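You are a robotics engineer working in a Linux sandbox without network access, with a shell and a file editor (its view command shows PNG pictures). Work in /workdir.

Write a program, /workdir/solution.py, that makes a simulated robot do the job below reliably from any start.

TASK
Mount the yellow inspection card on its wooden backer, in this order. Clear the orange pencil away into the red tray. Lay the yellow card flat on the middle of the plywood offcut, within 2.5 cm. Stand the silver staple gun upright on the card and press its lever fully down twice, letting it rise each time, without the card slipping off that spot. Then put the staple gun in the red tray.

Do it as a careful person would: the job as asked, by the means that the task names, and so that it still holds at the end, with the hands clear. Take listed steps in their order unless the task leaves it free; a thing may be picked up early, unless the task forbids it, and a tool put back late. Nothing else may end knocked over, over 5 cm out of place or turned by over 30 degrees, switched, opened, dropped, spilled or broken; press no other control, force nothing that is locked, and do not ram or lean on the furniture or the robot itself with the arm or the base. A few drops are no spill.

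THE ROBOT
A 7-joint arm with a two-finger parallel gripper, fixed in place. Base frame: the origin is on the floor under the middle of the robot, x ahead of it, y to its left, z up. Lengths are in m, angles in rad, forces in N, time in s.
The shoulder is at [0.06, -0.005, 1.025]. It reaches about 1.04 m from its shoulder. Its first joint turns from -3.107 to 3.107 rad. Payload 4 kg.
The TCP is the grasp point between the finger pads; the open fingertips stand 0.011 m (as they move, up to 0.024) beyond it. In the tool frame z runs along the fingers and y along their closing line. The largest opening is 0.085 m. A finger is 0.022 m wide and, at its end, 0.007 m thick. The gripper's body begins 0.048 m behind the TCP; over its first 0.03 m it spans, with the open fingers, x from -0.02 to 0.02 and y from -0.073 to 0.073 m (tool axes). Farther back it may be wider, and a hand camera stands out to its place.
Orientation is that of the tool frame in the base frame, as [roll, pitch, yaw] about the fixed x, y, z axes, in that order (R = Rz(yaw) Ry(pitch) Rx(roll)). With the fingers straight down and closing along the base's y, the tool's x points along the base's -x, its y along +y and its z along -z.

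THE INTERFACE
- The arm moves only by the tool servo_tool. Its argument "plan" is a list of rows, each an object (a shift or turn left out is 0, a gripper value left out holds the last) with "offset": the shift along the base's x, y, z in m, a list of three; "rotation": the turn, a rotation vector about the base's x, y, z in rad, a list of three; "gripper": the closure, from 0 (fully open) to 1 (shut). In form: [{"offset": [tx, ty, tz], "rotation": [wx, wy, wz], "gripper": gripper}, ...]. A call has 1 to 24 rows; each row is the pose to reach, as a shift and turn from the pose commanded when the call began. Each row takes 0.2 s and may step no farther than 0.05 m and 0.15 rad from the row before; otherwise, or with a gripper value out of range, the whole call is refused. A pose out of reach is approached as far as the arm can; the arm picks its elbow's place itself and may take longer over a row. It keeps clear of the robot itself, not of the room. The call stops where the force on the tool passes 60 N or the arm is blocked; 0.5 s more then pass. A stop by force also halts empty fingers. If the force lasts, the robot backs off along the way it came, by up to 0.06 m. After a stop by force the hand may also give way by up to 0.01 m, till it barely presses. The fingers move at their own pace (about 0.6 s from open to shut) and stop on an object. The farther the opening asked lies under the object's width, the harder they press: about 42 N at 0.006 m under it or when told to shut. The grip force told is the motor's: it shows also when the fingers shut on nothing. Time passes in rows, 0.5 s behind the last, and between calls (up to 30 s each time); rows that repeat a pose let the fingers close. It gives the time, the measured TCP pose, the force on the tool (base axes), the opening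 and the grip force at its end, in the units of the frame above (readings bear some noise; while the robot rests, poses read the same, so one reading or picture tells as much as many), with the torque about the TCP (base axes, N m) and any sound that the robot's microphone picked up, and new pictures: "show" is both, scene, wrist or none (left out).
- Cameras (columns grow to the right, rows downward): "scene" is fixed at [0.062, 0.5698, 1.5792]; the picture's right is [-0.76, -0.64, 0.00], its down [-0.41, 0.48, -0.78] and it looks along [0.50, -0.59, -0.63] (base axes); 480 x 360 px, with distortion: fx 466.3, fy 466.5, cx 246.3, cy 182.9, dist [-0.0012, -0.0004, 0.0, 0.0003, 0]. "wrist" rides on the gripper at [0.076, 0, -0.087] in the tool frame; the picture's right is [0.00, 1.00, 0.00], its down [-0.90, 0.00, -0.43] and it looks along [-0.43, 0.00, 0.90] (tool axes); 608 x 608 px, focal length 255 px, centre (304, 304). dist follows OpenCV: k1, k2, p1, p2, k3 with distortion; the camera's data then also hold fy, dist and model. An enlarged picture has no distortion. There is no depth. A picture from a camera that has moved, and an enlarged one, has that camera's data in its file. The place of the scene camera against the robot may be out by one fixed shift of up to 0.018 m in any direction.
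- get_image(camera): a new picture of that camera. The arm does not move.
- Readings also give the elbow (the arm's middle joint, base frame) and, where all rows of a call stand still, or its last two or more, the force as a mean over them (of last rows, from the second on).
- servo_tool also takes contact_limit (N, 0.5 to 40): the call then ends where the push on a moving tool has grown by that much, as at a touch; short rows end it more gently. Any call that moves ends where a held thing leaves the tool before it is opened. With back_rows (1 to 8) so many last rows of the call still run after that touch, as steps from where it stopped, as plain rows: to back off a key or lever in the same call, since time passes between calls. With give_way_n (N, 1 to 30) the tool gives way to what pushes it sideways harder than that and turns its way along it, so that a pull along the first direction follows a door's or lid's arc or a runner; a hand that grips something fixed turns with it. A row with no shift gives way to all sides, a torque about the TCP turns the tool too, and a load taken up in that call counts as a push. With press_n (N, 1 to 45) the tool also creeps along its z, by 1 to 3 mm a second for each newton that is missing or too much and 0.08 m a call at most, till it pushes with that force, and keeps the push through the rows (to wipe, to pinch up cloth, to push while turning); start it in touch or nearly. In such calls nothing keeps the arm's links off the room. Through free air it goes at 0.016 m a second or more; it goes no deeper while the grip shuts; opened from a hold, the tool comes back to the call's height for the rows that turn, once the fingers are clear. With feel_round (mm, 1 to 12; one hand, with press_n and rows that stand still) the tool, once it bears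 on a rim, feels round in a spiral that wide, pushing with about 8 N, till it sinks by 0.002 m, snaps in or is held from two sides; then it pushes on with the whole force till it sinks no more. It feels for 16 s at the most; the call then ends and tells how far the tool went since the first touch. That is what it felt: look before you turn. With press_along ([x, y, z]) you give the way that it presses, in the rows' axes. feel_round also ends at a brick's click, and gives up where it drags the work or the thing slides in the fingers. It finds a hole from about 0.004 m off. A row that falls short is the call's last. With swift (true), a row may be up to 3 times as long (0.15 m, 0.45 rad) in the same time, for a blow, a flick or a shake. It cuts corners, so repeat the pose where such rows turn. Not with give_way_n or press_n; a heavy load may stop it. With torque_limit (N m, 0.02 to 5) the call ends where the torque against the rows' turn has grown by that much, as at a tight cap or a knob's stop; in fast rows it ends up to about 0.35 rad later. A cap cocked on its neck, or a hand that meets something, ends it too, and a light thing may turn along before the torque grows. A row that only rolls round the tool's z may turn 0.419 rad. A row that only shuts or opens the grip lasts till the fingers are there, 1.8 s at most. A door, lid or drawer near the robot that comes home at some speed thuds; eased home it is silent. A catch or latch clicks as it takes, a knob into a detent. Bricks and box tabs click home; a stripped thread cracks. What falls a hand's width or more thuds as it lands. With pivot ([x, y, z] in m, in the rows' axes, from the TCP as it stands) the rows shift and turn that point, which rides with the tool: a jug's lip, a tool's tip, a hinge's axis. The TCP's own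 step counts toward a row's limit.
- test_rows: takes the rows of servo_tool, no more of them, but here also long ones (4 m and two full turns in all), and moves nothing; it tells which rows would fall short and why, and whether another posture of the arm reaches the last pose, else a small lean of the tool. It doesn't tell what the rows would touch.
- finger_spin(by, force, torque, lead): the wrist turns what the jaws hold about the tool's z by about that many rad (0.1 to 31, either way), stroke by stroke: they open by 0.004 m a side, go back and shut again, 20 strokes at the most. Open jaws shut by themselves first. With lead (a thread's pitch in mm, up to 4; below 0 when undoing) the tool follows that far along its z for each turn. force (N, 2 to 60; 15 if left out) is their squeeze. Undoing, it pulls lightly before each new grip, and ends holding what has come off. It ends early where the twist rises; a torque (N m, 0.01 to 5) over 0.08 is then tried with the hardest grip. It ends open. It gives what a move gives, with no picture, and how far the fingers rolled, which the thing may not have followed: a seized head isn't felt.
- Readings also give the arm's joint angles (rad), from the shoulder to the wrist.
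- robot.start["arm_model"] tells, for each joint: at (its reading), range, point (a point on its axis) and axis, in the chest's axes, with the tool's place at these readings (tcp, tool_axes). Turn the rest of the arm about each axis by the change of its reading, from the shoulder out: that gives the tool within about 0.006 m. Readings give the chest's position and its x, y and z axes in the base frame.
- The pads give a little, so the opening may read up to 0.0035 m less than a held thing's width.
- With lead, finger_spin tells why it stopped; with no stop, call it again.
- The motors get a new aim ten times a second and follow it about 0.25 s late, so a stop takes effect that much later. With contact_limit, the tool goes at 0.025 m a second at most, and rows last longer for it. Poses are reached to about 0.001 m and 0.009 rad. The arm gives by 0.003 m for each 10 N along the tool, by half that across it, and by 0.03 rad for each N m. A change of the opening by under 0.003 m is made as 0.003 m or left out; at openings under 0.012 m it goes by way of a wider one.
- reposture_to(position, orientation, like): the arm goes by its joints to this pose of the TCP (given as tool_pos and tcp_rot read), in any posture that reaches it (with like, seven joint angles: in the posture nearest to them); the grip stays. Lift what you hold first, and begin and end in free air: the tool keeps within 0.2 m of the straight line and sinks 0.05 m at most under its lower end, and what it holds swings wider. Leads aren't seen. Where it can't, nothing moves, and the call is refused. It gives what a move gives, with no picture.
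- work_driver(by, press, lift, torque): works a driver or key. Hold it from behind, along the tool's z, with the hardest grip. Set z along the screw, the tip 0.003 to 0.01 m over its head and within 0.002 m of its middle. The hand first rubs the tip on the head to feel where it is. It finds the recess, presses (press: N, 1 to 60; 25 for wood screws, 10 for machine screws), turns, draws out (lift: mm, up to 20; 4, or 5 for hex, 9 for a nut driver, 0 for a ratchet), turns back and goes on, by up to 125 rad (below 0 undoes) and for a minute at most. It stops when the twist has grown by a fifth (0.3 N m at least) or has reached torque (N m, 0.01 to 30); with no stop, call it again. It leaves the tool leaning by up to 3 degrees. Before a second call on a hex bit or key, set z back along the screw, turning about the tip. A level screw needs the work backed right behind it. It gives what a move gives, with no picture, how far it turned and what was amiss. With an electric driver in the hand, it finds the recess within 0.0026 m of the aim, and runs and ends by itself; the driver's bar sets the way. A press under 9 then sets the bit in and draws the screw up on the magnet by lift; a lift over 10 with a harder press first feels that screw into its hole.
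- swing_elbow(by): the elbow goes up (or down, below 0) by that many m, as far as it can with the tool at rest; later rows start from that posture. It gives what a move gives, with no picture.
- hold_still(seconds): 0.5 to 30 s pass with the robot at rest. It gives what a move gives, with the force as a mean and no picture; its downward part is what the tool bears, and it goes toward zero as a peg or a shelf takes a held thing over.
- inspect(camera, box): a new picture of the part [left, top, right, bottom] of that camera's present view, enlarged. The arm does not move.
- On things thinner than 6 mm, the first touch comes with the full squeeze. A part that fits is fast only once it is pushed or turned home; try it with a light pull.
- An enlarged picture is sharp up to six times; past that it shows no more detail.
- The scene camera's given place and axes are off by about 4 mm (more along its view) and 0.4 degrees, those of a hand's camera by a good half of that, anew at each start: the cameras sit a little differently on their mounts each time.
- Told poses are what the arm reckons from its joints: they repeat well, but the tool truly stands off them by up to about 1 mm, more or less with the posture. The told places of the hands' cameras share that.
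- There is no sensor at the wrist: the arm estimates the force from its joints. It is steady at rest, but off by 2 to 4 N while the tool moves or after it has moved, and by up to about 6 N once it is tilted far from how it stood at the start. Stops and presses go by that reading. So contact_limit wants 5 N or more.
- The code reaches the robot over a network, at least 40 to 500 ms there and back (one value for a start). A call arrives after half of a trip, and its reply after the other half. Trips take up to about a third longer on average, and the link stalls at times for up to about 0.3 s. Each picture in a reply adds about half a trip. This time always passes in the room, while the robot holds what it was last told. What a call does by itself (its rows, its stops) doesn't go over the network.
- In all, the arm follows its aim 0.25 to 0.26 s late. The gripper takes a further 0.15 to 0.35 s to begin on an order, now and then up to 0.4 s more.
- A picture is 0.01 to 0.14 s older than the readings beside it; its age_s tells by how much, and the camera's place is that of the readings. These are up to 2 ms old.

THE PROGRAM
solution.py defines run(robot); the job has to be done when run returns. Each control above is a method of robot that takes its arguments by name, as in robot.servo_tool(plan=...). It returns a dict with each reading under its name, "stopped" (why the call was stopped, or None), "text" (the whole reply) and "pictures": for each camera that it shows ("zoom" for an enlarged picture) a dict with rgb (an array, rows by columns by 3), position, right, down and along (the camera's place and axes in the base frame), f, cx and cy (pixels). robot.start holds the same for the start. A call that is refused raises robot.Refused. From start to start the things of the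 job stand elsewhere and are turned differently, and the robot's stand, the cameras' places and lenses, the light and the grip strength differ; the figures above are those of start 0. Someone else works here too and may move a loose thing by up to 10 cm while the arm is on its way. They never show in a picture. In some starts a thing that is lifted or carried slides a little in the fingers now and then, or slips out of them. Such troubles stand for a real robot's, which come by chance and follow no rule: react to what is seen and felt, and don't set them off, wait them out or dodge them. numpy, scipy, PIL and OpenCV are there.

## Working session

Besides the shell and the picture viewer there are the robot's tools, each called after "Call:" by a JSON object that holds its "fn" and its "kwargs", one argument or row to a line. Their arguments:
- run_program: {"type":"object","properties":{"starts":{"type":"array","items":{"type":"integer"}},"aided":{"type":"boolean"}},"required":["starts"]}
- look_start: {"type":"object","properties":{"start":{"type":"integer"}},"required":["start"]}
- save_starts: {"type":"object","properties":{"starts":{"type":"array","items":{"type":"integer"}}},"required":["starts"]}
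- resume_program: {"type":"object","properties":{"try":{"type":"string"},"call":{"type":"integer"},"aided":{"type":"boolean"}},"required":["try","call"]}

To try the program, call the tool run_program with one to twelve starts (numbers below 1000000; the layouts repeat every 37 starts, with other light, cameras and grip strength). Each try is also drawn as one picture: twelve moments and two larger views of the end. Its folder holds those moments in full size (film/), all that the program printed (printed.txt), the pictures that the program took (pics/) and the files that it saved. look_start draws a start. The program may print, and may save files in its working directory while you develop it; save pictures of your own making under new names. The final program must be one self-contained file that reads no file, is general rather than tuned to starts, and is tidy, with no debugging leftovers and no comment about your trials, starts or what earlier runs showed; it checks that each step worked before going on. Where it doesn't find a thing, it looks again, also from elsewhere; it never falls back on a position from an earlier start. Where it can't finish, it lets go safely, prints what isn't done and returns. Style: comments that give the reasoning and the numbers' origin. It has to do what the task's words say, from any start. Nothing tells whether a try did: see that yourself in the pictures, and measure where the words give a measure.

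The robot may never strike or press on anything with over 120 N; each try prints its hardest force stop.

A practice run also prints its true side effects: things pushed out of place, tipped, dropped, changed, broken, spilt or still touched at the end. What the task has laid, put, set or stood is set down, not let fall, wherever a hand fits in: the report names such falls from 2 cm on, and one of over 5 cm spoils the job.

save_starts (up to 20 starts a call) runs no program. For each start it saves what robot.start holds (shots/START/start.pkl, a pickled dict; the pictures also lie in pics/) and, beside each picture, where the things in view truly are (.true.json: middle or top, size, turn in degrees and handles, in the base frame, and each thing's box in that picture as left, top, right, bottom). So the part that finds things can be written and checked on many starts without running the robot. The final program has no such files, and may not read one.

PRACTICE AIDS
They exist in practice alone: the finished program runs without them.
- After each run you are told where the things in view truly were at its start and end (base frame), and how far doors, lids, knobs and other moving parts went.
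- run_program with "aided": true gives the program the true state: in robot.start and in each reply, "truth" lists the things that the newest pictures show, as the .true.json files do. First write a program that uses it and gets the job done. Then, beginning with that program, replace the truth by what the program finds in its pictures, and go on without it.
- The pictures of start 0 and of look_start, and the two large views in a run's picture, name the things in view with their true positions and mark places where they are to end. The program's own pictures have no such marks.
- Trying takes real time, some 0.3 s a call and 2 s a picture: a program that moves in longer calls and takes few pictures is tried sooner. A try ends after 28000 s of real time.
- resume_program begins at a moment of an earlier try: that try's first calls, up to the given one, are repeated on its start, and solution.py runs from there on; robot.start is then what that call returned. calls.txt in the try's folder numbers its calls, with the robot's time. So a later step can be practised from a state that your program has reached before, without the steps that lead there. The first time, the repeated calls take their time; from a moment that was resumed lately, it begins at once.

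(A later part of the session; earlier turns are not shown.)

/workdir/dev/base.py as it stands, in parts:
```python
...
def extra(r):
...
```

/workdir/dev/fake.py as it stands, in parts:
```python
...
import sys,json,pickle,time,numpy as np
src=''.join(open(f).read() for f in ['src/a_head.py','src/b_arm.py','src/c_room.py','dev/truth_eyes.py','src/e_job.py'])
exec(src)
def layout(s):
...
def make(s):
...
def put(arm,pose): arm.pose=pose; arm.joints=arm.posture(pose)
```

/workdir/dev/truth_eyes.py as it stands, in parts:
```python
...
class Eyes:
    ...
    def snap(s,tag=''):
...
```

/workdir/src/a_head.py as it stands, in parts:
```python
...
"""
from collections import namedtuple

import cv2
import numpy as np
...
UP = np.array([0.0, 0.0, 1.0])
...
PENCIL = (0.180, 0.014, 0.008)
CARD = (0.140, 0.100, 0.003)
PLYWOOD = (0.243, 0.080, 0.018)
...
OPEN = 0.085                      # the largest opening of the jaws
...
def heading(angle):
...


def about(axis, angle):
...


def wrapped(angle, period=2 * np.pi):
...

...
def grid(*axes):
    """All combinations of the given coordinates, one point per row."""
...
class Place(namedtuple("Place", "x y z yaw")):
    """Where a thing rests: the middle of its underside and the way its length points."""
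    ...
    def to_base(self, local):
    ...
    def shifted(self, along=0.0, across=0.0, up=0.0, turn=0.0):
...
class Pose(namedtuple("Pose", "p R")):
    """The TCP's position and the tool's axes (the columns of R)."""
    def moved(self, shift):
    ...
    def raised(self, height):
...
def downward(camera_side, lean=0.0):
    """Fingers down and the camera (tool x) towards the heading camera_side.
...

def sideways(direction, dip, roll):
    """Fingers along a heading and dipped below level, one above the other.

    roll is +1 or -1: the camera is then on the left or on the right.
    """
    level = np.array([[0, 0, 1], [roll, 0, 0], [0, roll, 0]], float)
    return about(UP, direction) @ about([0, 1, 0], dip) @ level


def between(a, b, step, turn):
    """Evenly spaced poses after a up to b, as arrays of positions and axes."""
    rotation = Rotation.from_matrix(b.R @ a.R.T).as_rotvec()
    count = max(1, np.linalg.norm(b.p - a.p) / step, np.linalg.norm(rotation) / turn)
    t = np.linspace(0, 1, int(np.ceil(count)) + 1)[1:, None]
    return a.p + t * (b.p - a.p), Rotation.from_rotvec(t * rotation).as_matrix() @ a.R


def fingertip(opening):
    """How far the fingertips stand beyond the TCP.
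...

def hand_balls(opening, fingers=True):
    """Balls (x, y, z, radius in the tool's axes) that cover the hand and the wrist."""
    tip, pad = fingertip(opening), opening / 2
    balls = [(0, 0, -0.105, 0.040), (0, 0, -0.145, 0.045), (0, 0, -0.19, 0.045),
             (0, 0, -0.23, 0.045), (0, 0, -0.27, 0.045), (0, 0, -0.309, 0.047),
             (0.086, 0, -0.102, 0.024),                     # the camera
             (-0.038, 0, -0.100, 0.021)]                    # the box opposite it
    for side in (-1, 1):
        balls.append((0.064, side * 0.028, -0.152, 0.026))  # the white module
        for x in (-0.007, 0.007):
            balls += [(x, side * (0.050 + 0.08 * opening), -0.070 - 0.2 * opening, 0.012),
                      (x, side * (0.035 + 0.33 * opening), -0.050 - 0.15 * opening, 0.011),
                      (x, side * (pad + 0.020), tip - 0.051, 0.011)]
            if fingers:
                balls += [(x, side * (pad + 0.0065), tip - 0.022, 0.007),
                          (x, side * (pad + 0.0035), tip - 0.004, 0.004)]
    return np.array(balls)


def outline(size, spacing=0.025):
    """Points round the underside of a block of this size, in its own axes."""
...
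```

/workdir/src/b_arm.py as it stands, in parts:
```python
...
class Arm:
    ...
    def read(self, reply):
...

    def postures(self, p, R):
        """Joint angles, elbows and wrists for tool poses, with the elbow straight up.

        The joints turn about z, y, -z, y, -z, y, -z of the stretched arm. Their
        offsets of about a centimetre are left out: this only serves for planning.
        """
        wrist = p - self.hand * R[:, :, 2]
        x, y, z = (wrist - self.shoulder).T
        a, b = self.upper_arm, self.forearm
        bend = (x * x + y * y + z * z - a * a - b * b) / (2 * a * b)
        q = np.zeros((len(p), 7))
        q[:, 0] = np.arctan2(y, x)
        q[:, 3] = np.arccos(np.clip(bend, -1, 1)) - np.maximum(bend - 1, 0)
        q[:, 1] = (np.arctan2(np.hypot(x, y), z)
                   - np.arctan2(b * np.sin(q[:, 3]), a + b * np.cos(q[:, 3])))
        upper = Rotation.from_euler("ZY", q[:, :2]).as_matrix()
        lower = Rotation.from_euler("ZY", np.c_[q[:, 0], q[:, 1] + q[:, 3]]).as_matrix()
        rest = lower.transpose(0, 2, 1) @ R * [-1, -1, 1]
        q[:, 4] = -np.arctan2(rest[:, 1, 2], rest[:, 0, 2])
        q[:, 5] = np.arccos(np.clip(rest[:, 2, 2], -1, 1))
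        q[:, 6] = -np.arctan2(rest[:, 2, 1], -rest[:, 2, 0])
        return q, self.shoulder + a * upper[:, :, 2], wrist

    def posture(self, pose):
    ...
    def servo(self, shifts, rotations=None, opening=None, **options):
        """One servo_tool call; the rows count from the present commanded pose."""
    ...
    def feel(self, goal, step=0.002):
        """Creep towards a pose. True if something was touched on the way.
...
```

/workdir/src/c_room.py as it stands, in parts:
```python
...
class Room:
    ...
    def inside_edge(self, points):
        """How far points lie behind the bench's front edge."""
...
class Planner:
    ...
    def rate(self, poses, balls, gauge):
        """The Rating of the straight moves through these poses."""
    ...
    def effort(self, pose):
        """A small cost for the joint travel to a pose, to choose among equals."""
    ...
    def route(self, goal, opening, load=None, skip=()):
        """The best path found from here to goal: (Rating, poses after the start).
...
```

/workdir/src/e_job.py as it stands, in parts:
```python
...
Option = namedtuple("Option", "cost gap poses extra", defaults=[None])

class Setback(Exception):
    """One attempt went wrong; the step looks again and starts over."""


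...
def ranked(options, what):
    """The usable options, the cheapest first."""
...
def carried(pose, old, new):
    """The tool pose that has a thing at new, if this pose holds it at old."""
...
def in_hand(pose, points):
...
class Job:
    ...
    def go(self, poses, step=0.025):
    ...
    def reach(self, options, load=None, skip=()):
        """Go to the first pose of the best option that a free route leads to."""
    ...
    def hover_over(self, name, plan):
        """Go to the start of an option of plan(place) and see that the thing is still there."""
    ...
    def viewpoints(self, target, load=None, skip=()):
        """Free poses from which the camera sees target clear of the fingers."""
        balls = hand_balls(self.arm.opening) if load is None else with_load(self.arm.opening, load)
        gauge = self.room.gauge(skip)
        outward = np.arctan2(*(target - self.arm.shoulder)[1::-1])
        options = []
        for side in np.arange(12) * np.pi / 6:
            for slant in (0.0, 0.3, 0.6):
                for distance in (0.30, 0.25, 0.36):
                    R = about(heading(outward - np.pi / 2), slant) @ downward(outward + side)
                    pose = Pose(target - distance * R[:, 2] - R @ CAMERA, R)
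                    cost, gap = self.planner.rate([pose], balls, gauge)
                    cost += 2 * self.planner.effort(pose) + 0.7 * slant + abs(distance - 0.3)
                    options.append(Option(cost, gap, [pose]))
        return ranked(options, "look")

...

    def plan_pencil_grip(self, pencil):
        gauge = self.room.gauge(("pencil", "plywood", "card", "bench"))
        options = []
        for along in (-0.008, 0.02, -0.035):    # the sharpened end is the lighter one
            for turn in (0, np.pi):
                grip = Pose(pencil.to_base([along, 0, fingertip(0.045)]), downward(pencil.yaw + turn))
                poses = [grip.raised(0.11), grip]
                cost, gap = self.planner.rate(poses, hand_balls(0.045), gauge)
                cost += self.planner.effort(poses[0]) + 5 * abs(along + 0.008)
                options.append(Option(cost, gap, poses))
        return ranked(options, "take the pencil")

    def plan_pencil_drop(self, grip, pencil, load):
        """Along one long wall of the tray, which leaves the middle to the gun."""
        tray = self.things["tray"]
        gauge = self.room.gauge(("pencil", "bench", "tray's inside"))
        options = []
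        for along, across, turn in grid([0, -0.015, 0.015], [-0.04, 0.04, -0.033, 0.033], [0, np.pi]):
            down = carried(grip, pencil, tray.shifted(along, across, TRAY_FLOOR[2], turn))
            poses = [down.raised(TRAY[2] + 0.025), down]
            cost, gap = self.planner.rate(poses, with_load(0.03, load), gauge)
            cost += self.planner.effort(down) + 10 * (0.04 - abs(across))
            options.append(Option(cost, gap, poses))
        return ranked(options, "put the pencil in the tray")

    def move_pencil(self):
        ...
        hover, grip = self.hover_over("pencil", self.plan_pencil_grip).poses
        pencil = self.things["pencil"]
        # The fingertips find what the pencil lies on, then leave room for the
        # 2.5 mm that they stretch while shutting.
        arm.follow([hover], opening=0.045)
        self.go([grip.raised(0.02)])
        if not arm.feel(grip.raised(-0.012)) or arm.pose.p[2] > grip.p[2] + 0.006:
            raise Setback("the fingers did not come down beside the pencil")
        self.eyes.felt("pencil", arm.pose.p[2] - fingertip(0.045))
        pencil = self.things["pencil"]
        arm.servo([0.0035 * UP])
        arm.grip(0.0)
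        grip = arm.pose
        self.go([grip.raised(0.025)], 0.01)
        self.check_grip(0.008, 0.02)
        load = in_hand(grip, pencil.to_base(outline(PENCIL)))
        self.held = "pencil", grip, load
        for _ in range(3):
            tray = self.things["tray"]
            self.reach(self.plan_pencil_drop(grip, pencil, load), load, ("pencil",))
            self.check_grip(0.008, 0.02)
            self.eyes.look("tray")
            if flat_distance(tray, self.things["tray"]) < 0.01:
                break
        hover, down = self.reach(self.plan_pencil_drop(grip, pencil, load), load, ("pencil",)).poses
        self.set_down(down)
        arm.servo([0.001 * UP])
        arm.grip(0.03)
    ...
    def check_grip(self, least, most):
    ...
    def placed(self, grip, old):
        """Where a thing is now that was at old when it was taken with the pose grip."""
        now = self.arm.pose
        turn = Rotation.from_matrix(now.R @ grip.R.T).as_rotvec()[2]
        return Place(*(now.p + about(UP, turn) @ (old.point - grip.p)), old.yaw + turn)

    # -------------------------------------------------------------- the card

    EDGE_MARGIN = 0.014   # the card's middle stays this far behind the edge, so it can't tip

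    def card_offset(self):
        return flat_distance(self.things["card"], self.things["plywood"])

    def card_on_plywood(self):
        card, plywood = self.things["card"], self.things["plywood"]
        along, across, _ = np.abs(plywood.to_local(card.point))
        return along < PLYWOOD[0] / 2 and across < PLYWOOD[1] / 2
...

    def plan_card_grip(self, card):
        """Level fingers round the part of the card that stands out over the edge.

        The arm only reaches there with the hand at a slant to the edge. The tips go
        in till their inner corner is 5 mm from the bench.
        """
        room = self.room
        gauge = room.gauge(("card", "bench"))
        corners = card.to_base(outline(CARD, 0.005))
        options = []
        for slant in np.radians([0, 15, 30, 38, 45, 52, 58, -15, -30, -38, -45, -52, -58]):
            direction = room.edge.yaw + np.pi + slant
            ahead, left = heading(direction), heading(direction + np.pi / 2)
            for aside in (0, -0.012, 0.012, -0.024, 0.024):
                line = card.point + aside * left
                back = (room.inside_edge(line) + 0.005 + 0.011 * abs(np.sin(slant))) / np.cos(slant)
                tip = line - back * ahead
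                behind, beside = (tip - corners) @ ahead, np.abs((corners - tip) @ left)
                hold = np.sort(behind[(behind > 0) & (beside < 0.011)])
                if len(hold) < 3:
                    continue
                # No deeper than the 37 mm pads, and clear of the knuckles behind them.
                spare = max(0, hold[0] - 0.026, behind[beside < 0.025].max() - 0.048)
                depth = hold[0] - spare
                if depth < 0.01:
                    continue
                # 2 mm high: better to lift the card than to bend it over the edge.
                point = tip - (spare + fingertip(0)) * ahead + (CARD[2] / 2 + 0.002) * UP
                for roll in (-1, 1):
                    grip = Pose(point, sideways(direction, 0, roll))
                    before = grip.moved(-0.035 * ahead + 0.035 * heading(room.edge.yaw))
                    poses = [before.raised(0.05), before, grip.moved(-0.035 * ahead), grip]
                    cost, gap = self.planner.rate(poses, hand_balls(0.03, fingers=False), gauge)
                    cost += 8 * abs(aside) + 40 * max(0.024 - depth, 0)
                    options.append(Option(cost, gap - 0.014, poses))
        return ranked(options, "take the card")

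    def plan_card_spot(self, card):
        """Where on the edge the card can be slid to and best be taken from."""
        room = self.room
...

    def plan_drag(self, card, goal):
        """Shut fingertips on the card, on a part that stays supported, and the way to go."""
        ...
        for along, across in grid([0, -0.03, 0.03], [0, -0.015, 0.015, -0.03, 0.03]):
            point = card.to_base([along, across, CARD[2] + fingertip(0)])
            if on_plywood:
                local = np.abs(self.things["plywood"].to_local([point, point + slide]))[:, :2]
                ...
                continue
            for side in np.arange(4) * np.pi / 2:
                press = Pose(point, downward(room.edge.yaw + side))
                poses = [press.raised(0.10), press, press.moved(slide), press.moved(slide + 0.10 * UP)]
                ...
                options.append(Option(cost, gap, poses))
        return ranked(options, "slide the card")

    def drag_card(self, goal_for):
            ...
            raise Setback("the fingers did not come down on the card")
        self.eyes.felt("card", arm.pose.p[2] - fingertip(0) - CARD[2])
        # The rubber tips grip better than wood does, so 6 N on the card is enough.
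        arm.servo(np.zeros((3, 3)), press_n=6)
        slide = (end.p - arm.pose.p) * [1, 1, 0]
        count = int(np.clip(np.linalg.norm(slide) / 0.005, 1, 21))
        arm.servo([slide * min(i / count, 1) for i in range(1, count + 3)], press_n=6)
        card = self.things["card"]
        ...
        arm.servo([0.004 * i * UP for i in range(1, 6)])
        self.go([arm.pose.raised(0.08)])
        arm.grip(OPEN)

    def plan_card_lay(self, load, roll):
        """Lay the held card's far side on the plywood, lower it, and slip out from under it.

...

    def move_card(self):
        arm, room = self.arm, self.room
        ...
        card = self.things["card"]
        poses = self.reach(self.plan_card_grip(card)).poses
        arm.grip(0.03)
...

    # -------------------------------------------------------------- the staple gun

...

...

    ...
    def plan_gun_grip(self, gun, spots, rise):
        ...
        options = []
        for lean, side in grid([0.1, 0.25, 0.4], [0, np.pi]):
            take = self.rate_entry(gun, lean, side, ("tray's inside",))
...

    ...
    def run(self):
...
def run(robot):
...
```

Call:
{"fn": "resume_program", "kwargs": {
  "try": "007_start13",
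  "call": 61,
  "aided": true
}}

```text
start 13: the program ran to its end; ended at 149 s after 17 calls; force stops 0; side effects: none; picture: runs/008_start13/film.png
truly, at the start (base frame, m): carpenter pencil middle [0.42, -0.031, 0.902], turned -90.0 degrees; punch list tray top [0.59, 0.25, 0.884], turned 0.0 degrees; inspection placard middle [0.649, -0.136, 0.881], turned 0.0 degrees; plywood offcut middle [0.42, -0.019, 0.889], turned -112.0 degrees; staple gun middle [0.59, 0.03, 0.93], turned -90.0 degrees; staple gun lever middle [0.59, 0.04, 1.003], turned to -0.0 degrees (shut 0.0, open 17.0); punch list tray middle [0.59, 0.25, 0.91], turned 0.0 degrees; impact driver direction switch middle [0.744, 0.049, 1.126], turned to 0.0 degrees (shut 0.0, open 50.0); impact driver chuck middle [0.759, 0.134, 1.088], turned to -0.0 degrees (shut 0.0, open 360.0); impact driver middle [0.748, 0.07, 1.028], turned 80.0 degrees; impact driver trigger middle [0.756, 0.116, 1.029], slid to -0.0 (shut 0.0, open 0.008); cordless drill chuck middle [0.822, 0.071, 1.088], turned to 0.0 degrees (shut 0.0, open 360.0); battery pack release button middle [0.76, 0.142, 0.921], turned to -0.0 degrees (shut 0.0, open 14.0); battery pack middle [0.75, 0.083, 0.909], turned 80.0 degrees
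truly, at the end (base frame, m): inspection placard middle [0.404, 0.002, 0.899], turned 42.0 degrees; plywood offcut middle [0.42, -0.019, 0.889], turned -112.0 degrees; staple gun middle [0.59, 0.03, 0.93], turned -90.0 degrees; staple gun lever middle [0.59, 0.04, 1.003], turned to -0.0 degrees (shut 0.0, open 17.0); end cabinet top drawer middle [0.64, -0.025, 0.714], slid to 0.0 (shut 0.0, open 0.4); drawer pull middle [0.62, -0.074, 0.648], turned 2.0 degrees; punch list tray middle [0.59, 0.25, 0.91], turned 0.0 degrees; battery pack middle [0.75, 0.083, 0.909], turned 80.0 degrees; impact driver middle [0.748, 0.07, 1.028], turned 80.0 degrees; impact driver trigger middle [0.756, 0.116, 1.029], slid to -0.0 (shut 0.0, open 0.008); impact driver direction switch middle [0.744, 0.049, 1.126], turned to 0.0 degrees (shut 0.0, open 50.0); impact driver chuck middle [0.759, 0.134, 1.088], turned to -0.0 degrees (shut 0.0, open 360.0); battery pack release button middle [0.828, 0.056, 0.921], turned to -0.0 degrees (shut 0.0, open 14.0); battery pack middle [0.848, -0.001, 0.909], turned 110.0 degrees; cordless drill trigger middle [0.837, 0.031, 1.029], slid to -0.0 (shut 0.0, open 0.008); cordless drill middle [0.852, -0.012, 1.028], turned 110.0 degrees
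truly, parts that move: staple gun lever turns from 0 (shut) to 17 (open) degrees: -0 at the start, -0 to -0 on the way, -0 at the end; impact driver direction switch turns from 0 (shut) to 50 (open) degrees: 0 at the start, 0 to 0 on the way, 0 at the end; impact driver chuck turns from 0 (shut) to 360 (open) degrees: -0 at the start, -0 to -0 on the way, -0 at the end; impact driver trigger slides from 0 (shut) to 8 (open) mm: -0 at the start, -0 to -0 on the way, -0 at the end; cordless drill chuck turns from 0 (shut) to 360 (open) degrees: 0 at the start, 0 to 0 on the way, 0 at the end; battery pack release button turns from 0 (shut) to 14 (open) degrees: -0 at the start, -0 to -0 on the way, -0 at the end; cordless drill direction switch turns from 0 (shut) to 50 (open) degrees: -0 at the start, -0 to -0 on the way, -0 at the end; cordless drill trigger slides from 0 (shut) to 8 (open) mm: -0 at the start, -0 to -0 on the way, -0 at the end
    touch [ 0.4265 -0.0641  0.9616] w 0.0029 F [-1.6 -0.7 -0.3] [([0.418, -0.01, 0.936], 44.0, 25, [0.9, 0.973])]
    open14 [ 0.4266 -0.0641  0.9619] w 0.0139 F [-1.7 -0.9 -0.3] [([0.418, -0.012, 0.932], 51.0, 38, [0.898, 0.966])]
    open30 [ 0.4266 -0.0641  0.9618] w 0.0299 F [-1.9 -0.8 -0.3] [([0.418, -0.014, 0.926], 50.0, 33, [0.898, 0.955])]
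    step [ 0.4271 -0.0639  0.9562] w 0.0299 F [-0.6 -1.6 -0.1] [([0.418, -0.013, 0.924], 49.0, 29, [0.898, 0.95])]
    step [ 0.4261 -0.0635  0.9526] w 0.0299 F [-0.2 -1.1 -0.8] [([0.417, -0.012, 0.922], 48.0, 27, [0.898, 0.946])]
    step [ 0.4269 -0.0637  0.9475] w 0.0299 F [-0.9 -1.9 -0.1] [([0.416, -0.011, 0.919], 46.0, 23, [0.898, 0.939])]
    step [ 0.4256 -0.0635  0.9419] w 0.0299 F [ 0.3 -1.   0.4] [([0.414, -0.009, 0.915], 44.0, 18, [0.898, 0.932])]
    step [ 0.4266 -0.0634  0.9383] w 0.0299 F [-1.  -0.1 -1.5] [([0.408, -0.001, 0.906], 41.0, 16, [0.884, 0.928])]
    step [ 0.4266 -0.0627  0.9325] w 0.0299 F [-0.6 -1.4 -0.2] [([0.404, 0.002, 0.899], 42.0, 0, [0.898, 0.901])]
```

```bash
cd /workdir && python3 - <<'EOF'
s=open('src/e_job.py').read()
def rep(a,b):
    global s
    assert s.count(a)==1,(s.count(a),a)
    s=s.replace(a,b)
def between_(a,b,new):
    global s
    i=s.index(a); j=s.index(b,i); s=s[:i]+new+s[j:]
rep("EDGE_MARGIN = 0.014 ","EDGE_MARGIN = 0.017 ")
between_("    def plan_card_grip(","    def plan_card_spot(",'''    def plan_card_grip(self, card):
        """Level fingers round the middle of a side that stands out over the bench's edge.

        The arm only reaches there with the hand at a slant to the edge.
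        """
        room = self.room
        gauge = room.gauge(("card", "bench"))
        options = []
        for quarter in range(4):
            facing, half = card.shifted(turn=quarter * np.pi / 2), CARD[quarter % 2] / 2
            middle = facing.to_base([-half, 0, CARD[2] / 2])
            for slant in np.radians([0, 15, 30, 38, 45, 52, 58, -15, -30, -38, -45, -52, -58]):
                direction = room.edge.yaw + np.pi + slant
                skew = abs(wrapped(direction - facing.yaw))
                if skew > np.radians(60):
                    continue
                # The 22 mm wide tips stop 5 mm short of the bench, and the card stays
                # out of the knuckles, which are 48 mm back and 25 mm to either side.
                free = (-room.inside_edge(middle) - 0.005 - 0.011 * abs(np.sin(slant))) / np.cos(slant)
                depth = min(free, 0.025, 0.048 - 0.025 * np.tan(skew))
                if depth < 0.01:
                    continue
                ahead = heading(direction)
                for roll in (-1, 1):
                    # 2 mm high: better to lift the card than to bend it over the edge.
                    grip = Pose(middle + (depth - fingertip(0)) * ahead + 0.002 * UP,
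                                sideways(direction, roll))
                    before = grip.moved(-0.035 * ahead + 0.035 * heading(room.edge.yaw))
                    poses = [before.raised(0.05), before, grip.moved(-0.035 * ahead), grip]
                    cost, gap = self.planner.rate(poses, hand_balls(0.03, fingers=False), gauge)
                    cost += 40 * max(0.022 - depth, 0) + 0.3 * skew
                    options.append(Option(cost, gap - 0.014, poses, Hold(facing, half, depth, grip)))
        return ranked(options, "take the card")

''')
between_("    def plan_card_lay(","    def move_card(",'''    def plan_card_lay(self, hold):
        """Rest the card's far side on the plywood, lower its near side, slip out from under it.

        The knuckles keep the hand from coming down level, so the card is hinged on its
        far side. Once the jaws are open its near side rides on the lower pad, which at
        48 degrees is steep enough to slide out from under it rather than drag it along.
        """
        plywood = self.things["plywood"]
        gauge = self.room.gauge(("card", "plywood"))
        jaws, low = 0.03, -np.sign(hold.grip.R[2, 1])
        balls = hand_balls(jaws, fingers=False)
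        contact = np.array([0, low * jaws / 2, fingertip(jaws) - hold.depth])
        tip = grid([-0.011, 0.011], [low * (jaws / 2 + 0.007)], [fingertip(jaws)])
        options = []
        for turn in np.radians(np.arange(0, 360, 7.5)):
            # The middle of the hinge stays 20 mm inside the plywood, or the card would roll.
            across = hold.half * np.sin(turn)
            shift = np.sign(across) * np.clip(abs(across) - 0.02, 0, abs(across) / 2)
            flat = plywood.shifted(0, -shift, PLYWOOD[2], turn)
            level = carried(hold.grip.raised(-0.002), hold.facing, flat)
            hinge, axis = flat.to_base([hold.half, 0, 0]), heading(flat.yaw + np.pi / 2)
            steep = about(axis, np.radians(48)) @ level.R
            height = 0.002 + ((contact - tip) @ steep.T)[:, 2].max()
            side = flat.to_base([hold.half - np.sqrt(4 * hold.half ** 2 - height ** 2), 0, height])
            lowered = Pose(side - steep @ contact, steep)
            out = lowered.moved(-0.04 * heading(flat.yaw))
            skew = abs(wrapped(turn + (hold.half < CARD[0] / 2) * np.pi / 2, np.pi))
            for tilt in np.radians([22, 28, 34]):
                R = about(axis, tilt)
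                touch = Pose(hinge + 0.001 * UP + R @ (level.p - hinge), R @ level.R)
                poses = [touch.raised(0.025), touch, lowered, out, out.raised(0.05)]
                cost, gap = self.planner.rate(poses, balls, gauge)
                flip = np.abs(self.arm.posture(touch) - self.arm.posture(hold.grip)).max()
                options.append(Option(cost + 1.5 * skew + 2 * tilt + 0.5 * flip, gap, poses, flat))
        return ranked(options, "lay the card")

    def plan_card_carry(self, card):
        """The grips at the edge, rated also by how well they let the card be laid."""
        options = []
        for option in self.plan_card_grip(card)[:8]:
            with suppress(Setback):
                options.append(option._replace(cost=option.cost + self.plan_card_lay(option.extra)[0].cost))
        return ranked(options, "carry the card")

''')
between_("        poses = self.reach(self.plan_card_grip(card)).poses","    # -------------------------------------------------------------- the staple gun",'''        _, _, poses, hold = self.reach(self.plan_card_carry(card))
        arm.grip(0.03)
        self.go(poses[1:3])
        if arm.feel(hold.grip, 0.004):
            raise Setback("the fingers met something at the edge")
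        self.go([hold.grip])
        arm.grip(0.0)
        self.check_grip(0.0015, 0.006)
        load = in_hand(hold.grip.raised(-0.002), card.to_base(outline(CARD)))
        self.held = "card", hold.grip, load
        self.go([hold.grip.raised(0.03)], 0.01)
        _, _, poses, flat = self.reach(self.plan_card_lay(hold), load, ("card",))
        self.go([poses[1]], 0.006)
        self.eyes.snap()
        arm.grip(0.03)
        self.held = None
        self.eyes.snap()
        self.go([poses[2]], 0.004)
        self.eyes.snap()
        self.go([poses[3]], 0.005)
        self.go([poses[4]])
        self.things["card"] = flat.shifted(turn=card.yaw - hold.facing.yaw)
        arm.grip(OPEN)

''')
rep('''

class Setback(Exception):''','''

# A grip on the card: its Place turned to head away from the held side, half its size
# that way, how far the fingertips reach in, and the tool's pose.
Hold = namedtuple("Hold", "facing half depth grip")


class Setback(Exception):''')
open('src/e_job.py','w').write(s)
s=open('src/a_head.py').read()
between_("def sideways(","def between(",'''def sideways(direction, roll):
    """Level fingers along a heading, one above the other.

    roll is +1 or -1: the camera is then on the left or on the right.
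    """
    return about(UP, direction) @ np.array([[0, 0, 1], [roll, 0, 0], [0, roll, 0]], float)


''')
rep("from collections import namedtuple\n","from collections import namedtuple\nfrom contextlib import suppress\n")
open('src/a_head.py','w').write(s)
EOF
cat > /tmp/t.py <<'EOF'
exec(open('dev/fake.py').read())
np.set_printoptions(precision=2,suppress=True,linewidth=170)
for s in [13,0,1,21,9,20,27,28,29,23,7]:
    job=make(s); arm=job.arm; put(arm,Pose(np.array([0.5,-0.15,1.1]),downward(0))); t=time.time()
    try:
        spot=job.plan_card_spot(job.things['card']); sl=spot.point-job.things['card'].point; job.things['card']=spot
        o=job.plan_card_carry(spot)[0]; h=o.extra; put(arm,h.grip.raised(0.03)); z=h.grip.R[:,2]
        l=job.plan_card_lay(h)[0]; load=in_hand(h.grip.raised(-0.002),spot.to_base(outline(CARD)))
        r=job.planner.route(l.poses[0],0.003,load,('card',))
        print(s,'slide',sl,'az',round(np.degrees(np.arctan2(z[1],z[0]))),'roll',h.grip.R[2,1],'depth',round(h.depth,3),'gap',round(o.gap,3),'| lay cost',round(l.cost,2),'gap',round(l.gap,3),'skew',round(np.degrees(wrapped(l.extra.yaw+spot.yaw-h.facing.yaw-job.things['plywood'].yaw,np.pi))),'tilt',round(np.degrees(np.arccos(abs(l.poses[1].R[2,1])))),'route',np.round(r[0],3),round(time.time()-t,1))
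    except Setback as e: print(s,e)
EOF
python3 /tmp/t.py
```

```text
13 slide [ 0.   -0.05  0.  ] az 45 roll -1.0 depth 0.023 gap 0.001 | lay cost 1.72 gap 0.029 skew -15 tilt 28 route [1.   0.02] 3.5
0 slide [ 0.   -0.06  0.  ] az 45 roll -1.0 depth 0.023 gap 0.001 | lay cost 1.75 gap 0.029 skew -15 tilt 28 route [0.84 0.02] 3.0
1 slide [-0.02  0.    0.  ] az 15 roll -1.0 depth 0.025 gap 0.01 | lay cost 2.44 gap 0.037 skew 7 tilt 28 route [37.4 -1. ] 5.9
21 slide [-0.04  0.    0.  ] az 15 roll -1.0 depth 0.025 gap 0.01 | lay cost 2.44 gap 0.037 skew 7 tilt 28 route [40.32 -1.  ] 4.4
9 no room to slide the card to the edge
20 no room to slide the card to the edge
27 slide [ 0.   -0.04  0.  ] az 45 roll -1.0 depth 0.023 gap 0.001 | lay cost 1.86 gap 0.029 skew -22 tilt 28 route [0.81 0.02] 2.1
28 no room to slide the card to the edge
29 no room to slide the card to the edge
23 no room to slide the card to the edge
7 no room to slide the card to the edge
```

```bash
cd /workdir && cat > /tmp/t.py <<'EOF'
exec(open('dev/fake.py').read())
np.set_printoptions(precision=2,suppress=True,linewidth=170)
ranked=lambda o,w:o
for s,xs in ((13,[0.55,0.6,0.65,0.7,0.75,0.8,0.85]),(9,[0.6,0.7,0.8]),(23,[0.6,0.7,0.8])):
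    job=make(s); arm=job.arm; ey=job.room.edge.y
    for x in xs:
        print(s,x,end=' ')
        for o in job.plan_card_grip(Place(x,ey+0.017,0.88,0)):
            h=o.extra; z=h.grip.R[:,2]; az=round(np.degrees(np.arctan2(z[1],z[0])))
            if h.grip.R[2,1]<0 and az<=60: 
                q=arm.posture(h.grip); print(f'| {az} h{h.half} d{h.depth:.3f} g{o.gap+0.014:.3f} q6 {q[5]:.2f}',end=' ')
        print()
job=make(1)
for y in (-0.45,-0.4,-0.35,-0.3,-0.25):
    print(y,end=' ')
    for o in job.plan_card_grip(Place(0.317,y,0.88,-np.pi/2)):
        h=o.extra; z=h.grip.R[:,2]; az=round(np.degrees(np.arctan2(z[1],z[0])))
        if h.grip.R[2,1]<0 and o.gap>-0.5: print(f'| {az} g{o.gap+0.014:.3f}',job.arm.posture(h.grip),end=' ')
    print()
EOF
python3 /tmp/t.py
```

```text
13 0.55 | 60 h0.05 d0.025 g-1.000 q6 1.85 | 52 h0.05 d0.025 g0.017 q6 1.75 | 45 h0.05 d0.023 g0.015 q6 1.67 | 38 h0.05 d0.016 g0.016 q6 1.62 
13 0.6 | 60 h0.05 d0.025 g-1.000 q6 1.84 | 52 h0.05 d0.025 g0.017 q6 1.73 | 45 h0.05 d0.023 g0.015 q6 1.65 | 38 h0.05 d0.016 g0.016 q6 1.60 
13 0.65 | 60 h0.05 d0.025 g0.019 q6 1.83 | 52 h0.05 d0.025 g0.017 q6 1.71 | 45 h0.05 d0.023 g0.015 q6 1.63 | 38 h0.05 d0.016 g0.016 q6 1.57 
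13 0.7 | 60 h0.05 d0.025 g-1.000 q6 1.81 | 52 h0.05 d0.025 g0.017 q6 1.69 | 45 h0.05 d0.023 g0.015 q6 1.60 | 38 h0.05 d0.016 g0.016 q6 1.53 
13 0.75 | 60 h0.05 d0.025 g-1.000 q6 1.80 | 52 h0.05 d0.025 g-1.000 q6 1.66 | 45 h0.05 d0.023 g0.015 q6 1.56 | 38 h0.05 d0.016 g0.016 q6 1.48 
13 0.8 | 60 h0.05 d0.025 g-1.000 q6 1.75 | 52 h0.05 d0.025 g-1.000 q6 1.62 | 45 h0.05 d0.023 g0.015 q6 1.51 | 38 h0.05 d0.016 g0.016 q6 1.43 
13 0.85 | 60 h0.05 d0.025 g-1.000 q6 1.71 | 52 h0.05 d0.025 g-1.000 q6 1.58 | 45 h0.05 d0.023 g-1.000 q6 1.46 | 38 h0.05 d0.016 g0.016 q6 1.37 
9 0.6 | 60 h0.05 d0.025 g0.019 q6 1.77 | 52 h0.05 d0.025 g0.017 q6 1.68 | 45 h0.05 d0.023 g0.015 q6 1.61 | 38 h0.05 d0.016 g0.016 q6 1.57 
9 0.7 | 60 h0.05 d0.025 g0.019 q6 1.75 | 52 h0.05 d0.025 g0.017 q6 1.63 | 45 h0.05 d0.023 g0.015 q6 1.56 | 38 h0.05 d0.016 g0.016 q6 1.51 
9 0.8 | 60 h0.05 d0.025 g-1.000 q6 1.70 | 52 h0.05 d0.025 g-1.000 q6 1.57 | 45 h0.05 d0.023 g0.015 q6 1.47 | 38 h0.05 d0.016 g0.016 q6 1.41 
23 0.6 | 60 h0.05 d0.025 g-1.000 q6 1.92 | 52 h0.05 d0.025 g0.017 q6 1.79 | 45 h0.05 d0.023 g0.015 q6 1.70 | 38 h0.05 d0.016 g0.016 q6 1.63 
23 0.7 | 60 h0.05 d0.025 g-1.000 q6 1.89 | 52 h0.05 d0.025 g-1.000 q6 1.74 | 45 h0.05 d0.023 g0.015 q6 1.64 | 38 h0.05 d0.016 g0.016 q6 1.56 
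23 0.8 | 60 h0.05 d0.025 g-1.000 q6 1.80 | 52 h0.05 d0.025 g-1.000 q6 1.67 | 45 h0.05 d0.023 g-1.000 q6 1.55 | 38 h0.05 d0.016 g0.016 q6 1.46 
-0.45 | 0 g0.027 [-1.79  1.17  0.    1.73 -1.35  1.62  1.34] | 15 g0.024 [-1.74  1.23  0.    1.44 -1.18  1.76  1.14] | -15 g0.024 [-1.81  1.15  0.    2.   -1.59  1.57  1.58] | -30 g0.019 [-1.77  1.18  0.    2.24 -1.88  1.66  1.84] 
-0.4 | 0 g0.027 [-1.82  1.15  0.    1.9  -1.32  1.59  1.48] | 15 g0.024 [-1.76  1.19  0.    1.64 -1.14  1.71  1.28] | -15 g0.024 [-1.85  1.16  0.    2.15 -1.56  1.57  1.74] | -30 g0.019 [-1.81  1.24  0.    2.38 -1.82  1.7   2.03] 
-0.35 | 0 g0.027 [-1.85  1.15  0.    2.05 -1.29  1.55  1.63] | 15 g0.024 [-1.78  1.16  0.    1.81 -1.11  1.65  1.42] | 30 g0.019 [-1.69  1.2   0.    1.56 -0.96  1.79  1.27] | -15 g0.024 [-1.9   1.19  0.    2.29 -1.51  1.55  1.91] 
-0.3 | 0 g0.027 [-1.9   1.17  0.    2.2  -1.25  1.5   1.78] | 15 g0.024 [-1.81  1.15  0.    1.97 -1.07  1.58  1.55] | 30 g0.019 [-1.7   1.17  0.    1.74 -0.93  1.71  1.39] | 38 g0.017 [-1.64  1.19  0.    1.62 -0.86  1.79  1.33] | -15 g0.024 [-1.96  1.26  0.    2.42 -1.46  1.5   2.11] 
-0.25 | 0 g0.027 [-1.96  1.21  0.    2.33 -1.21  1.42  1.95] | 15 g0.024 [-1.84  1.15  0.    2.12 -1.04  1.5   1.69] | 30 g0.019 [-1.72  1.15  0.    1.91 -0.9   1.62  1.51] | 38 g0.017 [-1.65  1.16  0.    1.8  -0.83  1.69  1.44] | 45 g0.015 [-1.6   1.18  0.    1.7  -0.78  1.76  1.39] 
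```

```bash
cd /workdir && python3 - <<'EOF'
s=open('src/e_job.py').read()
def rep(a,b):
    global s
    assert s.count(a)==1,(s.count(a),a)
    s=s.replace(a,b)
def between_(a,b,new):
    global s
    i=s.index(a); j=s.index(b,i); s=s[:i]+new+s[j:]
between_("        for turn in np.radians(np.arange(0, 360, 7.5)):","        return ranked(options, \"lay the card\")",'''        for turn, tilt in np.radians(grid(np.arange(0, 360, 7.5), [22, 28, 35, 43, 52])):
            # The middle of the hinge stays 20 mm inside the plywood, or the card would roll.
            across = hold.half * np.sin(turn)
            shift = np.sign(across) * np.clip(abs(across) - 0.02, 0, abs(across) / 2)
            flat = plywood.shifted(0, -shift, PLYWOOD[2], turn)
            level = carried(hold.grip.raised(-0.002), hold.facing, flat)
            hinge, axis = flat.to_base([hold.half, 0, 0]), heading(flat.yaw + np.pi / 2)
            R = about(axis, tilt)
            touch = Pose(hinge + 0.001 * UP + R @ (level.p - hinge), R @ level.R)
            joint_travel = np.abs(self.arm.posture(touch) - self.arm.posture(hold.grip))
            if joint_travel[4] > 1.6:    # the wrist would have to flip over on the way
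                continue
            steep = about(axis, max(np.radians(48), tilt + 0.15)) @ level.R
            height = 0.002 + ((contact - tip) @ steep.T)[:, 2].max()
            side = flat.to_base([hold.half - np.sqrt(4 * hold.half ** 2 - height ** 2), 0, height])
            lowered = Pose(side - steep @ contact, steep)
            out = lowered.moved(-0.035 * heading(flat.yaw))
            poses = [touch.raised(0.025), touch, lowered, out, out.raised(0.05)]
            cost, gap = self.planner.rate(poses, balls, gauge)
            skew = abs(wrapped(turn + (hold.half < CARD[0] / 2) * np.pi / 2, np.pi))
            options.append(Option(cost + 1.5 * skew + 2 * tilt + 0.3 * joint_travel.max(), gap, poses, flat))
''')
between_("            point = card.to_base([along, across, CARD[2] + fingertip(0)])","            if on_plywood:","            point = card.to_base([along, across, CARD[2]])\n")
between_("            for side in np.arange(4) * np.pi / 2:\n                press","        return ranked(options, \"slide the card\")",'''            # Far out, the hand only reaches down if its wrist leans back towards the robot.
            outward = self.arm.bearing(point)
            for side, lean in grid(np.arange(4) * np.pi / 2, [0, 0.3, 0.55]):
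                R = about(heading(outward - np.pi / 2), lean) @ downward(outward + side)
                press = Pose(point - lowest_tip(R, 0), R)
                poses = [press.raised(0.09), press, press.moved(slide), press.moved(slide + 0.09 * UP)]
                cost, gap = self.planner.rate(poses, hand_balls(0), gauge)
                cost += (self.planner.effort(press) + 3 * np.hypot(along, across) + lean
                         + 20 * max(0.025 - support, 0))
                options.append(Option(cost, gap, poses))
''')
rep("        outward = np.arctan2(*(target - self.arm.shoulder)[1::-1])\n","        outward = self.arm.bearing(target)\n")
rep("arm.pose.p[2] - fingertip(0) - CARD[2])","(arm.pose.p + lowest_tip(arm.pose.R, 0))[2] - CARD[2])")
rep("arm.servo(np.zeros((3, 3)), press_n=6)","press_down = dict(press_n=6, press_along=[0, 0, -1])\n        arm.servo(np.zeros((3, 3)), **press_down)")
rep("count + 3)], press_n=6)","count + 3)], **press_down)")
rep("        self.go([arm.pose.raised(0.08)])\n","        self.go([arm.pose.raised(0.07)])\n")
open('src/e_job.py','w').write(s)
s=open('src/a_head.py').read()
rep("def hand_balls(",'''def lowest_tip(R, opening):
    """From the TCP to the middle of the fingertips' lowest edge, for a tool with the axes R."""
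    half = np.array([0.011, opening / 2 + 0.007])
    return R @ [*(-half * np.clip(R[2, :2] * 20, -1, 1)), fingertip(opening)]


def hand_balls(''')
open('src/a_head.py','w').write(s)
s=open('src/b_arm.py').read()
rep("    def postures(self",'''    def bearing(self, point):
        return np.arctan2(*(point - self.shoulder)[1::-1])

    def postures(self''')
open('src/b_arm.py','w').write(s)
EOF
cat > /tmp/t.py <<'EOF'
exec(open('dev/fake.py').read())
np.set_printoptions(precision=2,suppress=True,linewidth=170)
for s in [13,1,21,9,20,27,28,29,23,7]:
    job=make(s); arm=job.arm; put(arm,Pose(np.array([0.5,-0.15,1.1]),downward(0))); t=time.time()
    try:
        spot=job.plan_card_spot(job.things['card']); sl=spot.point-job.things['card'].point
        d=job.plan_drag(job.things['card'],spot)[0]; print('   drag',round(d.cost,2),round(d.gap,3),'lean',round(np.arccos(-d.poses[0].R[2,2]),2),round(time.time()-t,1),end=' ')
        job.things['card']=spot
        o=job.plan_card_carry(spot)[0]; h=o.extra; put(arm,h.grip.raised(0.03)); z=h.grip.R[:,2]
        l=job.plan_card_lay(h)[0]; load=in_hand(h.grip.raised(-0.002),spot.to_base(outline(CARD)))
        r=job.planner.route(l.poses[0],0.003,load,('card',))
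        print(s,'slide',sl,'az',round(np.degrees(np.arctan2(z[1],z[0]))),'roll',h.grip.R[2,1],'depth',round(h.depth,3),'gap',round(o.gap,3),'| lay cost',round(l.cost,2),'gap',round(l.gap,3),'skew',round(np.degrees(wrapped(l.extra.yaw+spot.yaw-h.facing.yaw-job.things['plywood'].yaw,np.pi))),'tilt',round(np.degrees(np.arccos(abs(l.poses[1].R[2,1])))),'route',np.round(r[0],3),round(time.time()-t,1))
    except Setback as e: print(s,e)
EOF
python3 /tmp/t.py
```

```text
   drag 0.07 0.036 lean 0.0 1.3 13 slide [ 0.   -0.05  0.  ] az 45 roll -1.0 depth 0.023 gap 0.001 | lay cost 1.58 gap 0.029 skew -15 tilt 28 route [1.   0.02] 3.5
   drag 0.12 0.022 lean 0.0 2.1 1 slide [-0.02  0.    0.  ] az 15 roll -1.0 depth 0.025 gap 0.01 | lay cost 2.26 gap 0.023 skew 0 tilt 52 route [1.33 0.02] 4.9
   drag 0.47 0.019 lean 0.0 2.0 21 slide [-0.04  0.    0.  ] az -15 roll 1.0 depth 0.025 gap 0.01 | lay cost 2.4 gap 0.024 skew -7 tilt 43 route [1.64 0.02] 4.3
   drag 0.78 0.022 lean 0.55 1.3 9 slide [ 0.   -0.02  0.  ] az 38 roll -1.0 depth 0.016 gap 0.002 | lay cost 1.33 gap 0.026 skew 0 tilt 28 route [0.96 0.02] 2.4
   drag 0.43 0.037 lean 0.3 1.5 20 slide [-0.05 -0.03  0.  ] az 45 roll 1.0 depth 0.023 gap 0.001 | lay cost 1.64 gap 0.029 skew -15 tilt 28 route [1.18 0.02] 3.1
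   drag 0.15 0.023 lean 0.0 2.1 27 slide [ 0.   -0.04  0.  ] az 45 roll -1.0 depth 0.023 gap 0.001 | lay cost 1.74 gap 0.029 skew -22 tilt 28 route [0.81 0.02] 4.2
   drag 0.5 0.033 lean 0.3 1.5 28 slide [-0.05 -0.04  0.  ] az 45 roll 1.0 depth 0.023 gap 0.001 | lay cost 1.8 gap 0.029 skew -22 tilt 28 route [1.31 0.02] 3.1
   drag 0.46 0.025 lean 0.3 1.3 29 slide [-0.05 -0.02  0.  ] az 45 roll 1.0 depth 0.023 gap 0.001 | lay cost 1.61 gap 0.029 skew -15 tilt 28 route [1.25 0.02] 2.7
   drag 0.43 0.037 lean 0.3 1.0 23 slide [-0.02 -0.04  0.  ] az 38 roll -1.0 depth 0.016 gap 0.002 | lay cost 1.78 gap 0.026 skew -22 tilt 28 route [1.02 0.02] 1.9
   drag 0.41 0.031 lean 0.3 1.6 7 slide [-0.02 -0.02  0.  ] az 52 roll 1.0 depth 0.025 gap 0.003 | lay cost 1.78 gap 0.018 skew -22 tilt 22 route [1.27 0.02] 2.9
```

```bash
cd /workdir && python3 - <<'EOF'
s=open('src/e_job.py').read()
def rep(a,b):
    global s
    assert s.count(a)==1,(s.count(a),a)
    s=s.replace(a,b)
def between_(a,b,new):
    global s
    i=s.index(a); j=s.index(b,i); s=s[:i]+new+s[j:]
between_("    def plan_pencil_grip(","    def plan_pencil_drop(",'''    def plan_pencil_grip(self, pencil):
        """Across the pencil, near its middle. The hand leans if the tray is far away."""
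        gauge = self.room.gauge(("pencil", "plywood", "card", "bench"))
        options = []
        for lean, turn in grid([0, 0.3, 0.55], [0, np.pi]):
            for way in (1, -1) if lean else (1,):
                R = about(heading(pencil.yaw + np.pi / 2), way * lean) @ downward(pencil.yaw + turn)
                grip = Pose(pencil.to_base([-0.008, 0, 0]) - lowest_tip(R, 0.045), R)
                poses = [grip.raised(0.11), grip]
                cost, gap = self.planner.rate(poses, hand_balls(0.045), gauge)
                with suppress(Setback):
                    cost += self.plan_pencil_drop(grip, pencil)[0].cost
                    options.append(Option(cost + self.planner.effort(poses[0]) + lean, gap, poses))
        return ranked(options, "move the pencil")

''')
rep("def plan_pencil_drop(self, grip, pencil, load):","def plan_pencil_drop(self, grip, pencil):")
rep('''        options = []
        for along, across, turn in grid([0, -0.015, 0.015], [-0.04''','''        load = in_hand(grip, pencil.to_base(outline(PENCIL)))
        options = []
        for along, across, turn in grid([0, -0.015, 0.015], [-0.04''')
s=s.replace("self.plan_pencil_drop(grip, pencil, load)","self.plan_pencil_drop(grip, pencil)")
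rep('arm.pose.p[2] - fingertip(0.045))','(arm.pose.p + lowest_tip(grip.R, 0.045))[2])')
rep("grid([0.1, 0.25, 0.4], [0, np.pi])","grid([0.0, 0.1, 0.25, 0.4, 0.55], [0, np.pi])")
open('src/e_job.py','w').write(s)
EOF
cat >> dev/fake.py <<'EOF'
class FakeArm(Arm):
    def reposture(s,pose): put(s,pose); return True
    def servo(s,shifts,rotations=None,opening=None,**o):
        s.stopped=None; sh=np.array(shifts[-1],float); R=s.pose.R if rotations is None else Rotation.from_rotvec(rotations[-1]).as_matrix()@s.pose.R
        put(s,Pose(s.pose.p+sh,R))
        if opening is not None:
            s.opening=opening
            if opening==0: s.opening={'move_pencil':0.0139,'move_card':0.0029,'move_gun':0.0345}.get(sys._getframe(2).f_code.co_name,0)
        return True
    def feel(s,goal,step=0):
        if sys._getframe(1).f_code.co_name in('move_gun','move_card'): put(s,goal); return False
        put(s,goal.raised(0.012)); return True
class FakeEyes(Eyes):
    def snap(s,tag=''): pass
    def look(s,*n): return True
    def felt(s,*a): pass
class Job2(Job):
    def press_lever(s):
        s.hover_over('gun',s.plan_press); s.presses+=1
def whole(s,change=None):
    global Arm,Eyes,JOB
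    Arm,Eyes=FakeArm,FakeEyes
    r=R(); r.start=layout(s); job=JOB=Job2(r); job.TRIES=3; low=[]
    if change: change(job)
    re=job.reach
    def reach(o,*a,**k):
        rt=job.planner.route; got=[]
        def route(*a): x=rt(*a); got.append(x[0].gap); return x
        job.planner.route=route
        try: x=re(o,*a,**k)
        finally: job.planner.route=rt
        f=sys._getframe(1); nm=f.f_code.co_name+'<'+f.f_back.f_code.co_name
        if got and min(got)<0.008: low.append(f'{nm} route {np.round(got,3)}')
        if x.gap<0.006 and x.gap!=0 and 'card' not in nm[:9]: low.append(f'{nm} gap {x.gap:.3f}')
        return x
    job.reach=reach; t=time.time()
    try: job.run(); res='ok'
    except GiveUp as e: res='GIVEUP '+str(e)
    print(s,res,f'{time.time()-t:.0f}s',sorted(set(low)),flush=True)
EOF
cat > /tmp/t.py <<'EOF'
exec(open('dev/fake.py').read())
for s in range(int(sys.argv[1]),37,2): whole(s)
EOF
export OMP_NUM_THREADS=1 OPENBLAS_NUM_THREADS=1; (python3 /tmp/t.py 0 > /tmp/o0 2>&1 & python3 /tmp/t.py 1 > /tmp/o1 2>&1; wait); cat /tmp/o0 /tmp/o1 | cut -c1-250
```

```text
0 ok 16s ['move_pencil<repeat gap -0.001']
2 ok 14s ['move_pencil<repeat gap -0.001']
4 ok 13s ['move_pencil<repeat gap -0.001']
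6 ok 12s ['move_pencil<repeat gap -0.001']
8 ok 14s ['move_pencil<repeat gap -0.001']
10 ok 14s ['move_pencil<repeat gap -0.001']
12 ok 18s ['move_pencil<repeat gap -0.001']
14 ok 22s ['move_pencil<repeat gap -0.001']
16 ok 11s ['move_pencil<repeat gap -0.001']
18 ok 13s ['move_pencil<repeat gap -0.001']
20 ok 11s ['move_pencil<repeat gap -0.001']
22 ok 13s ['move_pencil<repeat gap -0.001']
24 ok 10s ['move_pencil<repeat gap -0.001']
26 ok 10s ['move_pencil<repeat gap -0.001']
28 ok 9s ['move_pencil<repeat gap -0.001']
30 ok 14s ['move_pencil<repeat gap -0.001']
32 ok 12s ['move_pencil<repeat gap -0.001']
34 ok 9s ['move_pencil<repeat gap -0.001']
36 ok 11s ['locate<pencil_cleared route [0.005]', 'move_pencil<repeat gap -0.001', 'move_pencil<repeat route [0.006]']
putting the pencil in the tray: no room to move the pencil; looking again
putting the pencil in the tray: no room to move the pencil; looking again
putting the pencil in the tray: no room to move the pencil; looking again
1 GIVEUP putting the pencil in the tray 2s []
3 ok 16s ['move_pencil<repeat gap -0.001']
5 ok 18s ['hover_over<move_gun gap 0.005', 'hover_over<move_gun route [0.002]', 'move_pencil<repeat gap -0.001']
7 ok 17s ['move_pencil<repeat gap -0.001']
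9 ok 13s ['move_pencil<repeat gap -0.001']
11 ok 15s ['move_pencil<repeat gap -0.001']
13 ok 15s ['move_pencil<repeat gap -0.001']
15 ok 16s ['locate<gun_put_away route [0.007]', 'move_pencil<repeat gap -0.001']
17 ok 14s ['move_pencil<repeat gap -0.001']
19 ok 12s ['move_pencil<repeat gap -0.001']
putting the staple gun in the tray: no room to move the staple gun; looking again
putting the staple gun in the tray: no room to move the staple gun; looking again
putting the staple gun in the tray: no room to move the staple gun; looking again
21 GIVEUP putting the staple gun in the tray 14s ['move_card<repeat route [-1.     0.054]', 'move_pencil<repeat gap -0.001']
23 ok 8s ['carry<move_gun gap 0.004', 'hover_over<move_gun gap 0.004', 'locate<gun_put_away route [-0.001]', 'move_pencil<repeat gap -0.001']
25 ok 13s ['move_pencil<repeat gap -0.001']
27 ok 14s ['move_pencil<repeat gap -0.001']
29 ok 11s ['move_pencil<repeat gap -0.001']
31 ok 11s ['move_pencil<repeat gap -0.001']
33 ok 14s ['hover_over<move_gun gap 0.005', 'hover_over<move_gun route [0.002]', 'move_pencil<repeat gap -0.001']
35 ok 9s ['move_pencil<repeat gap -0.001']
```

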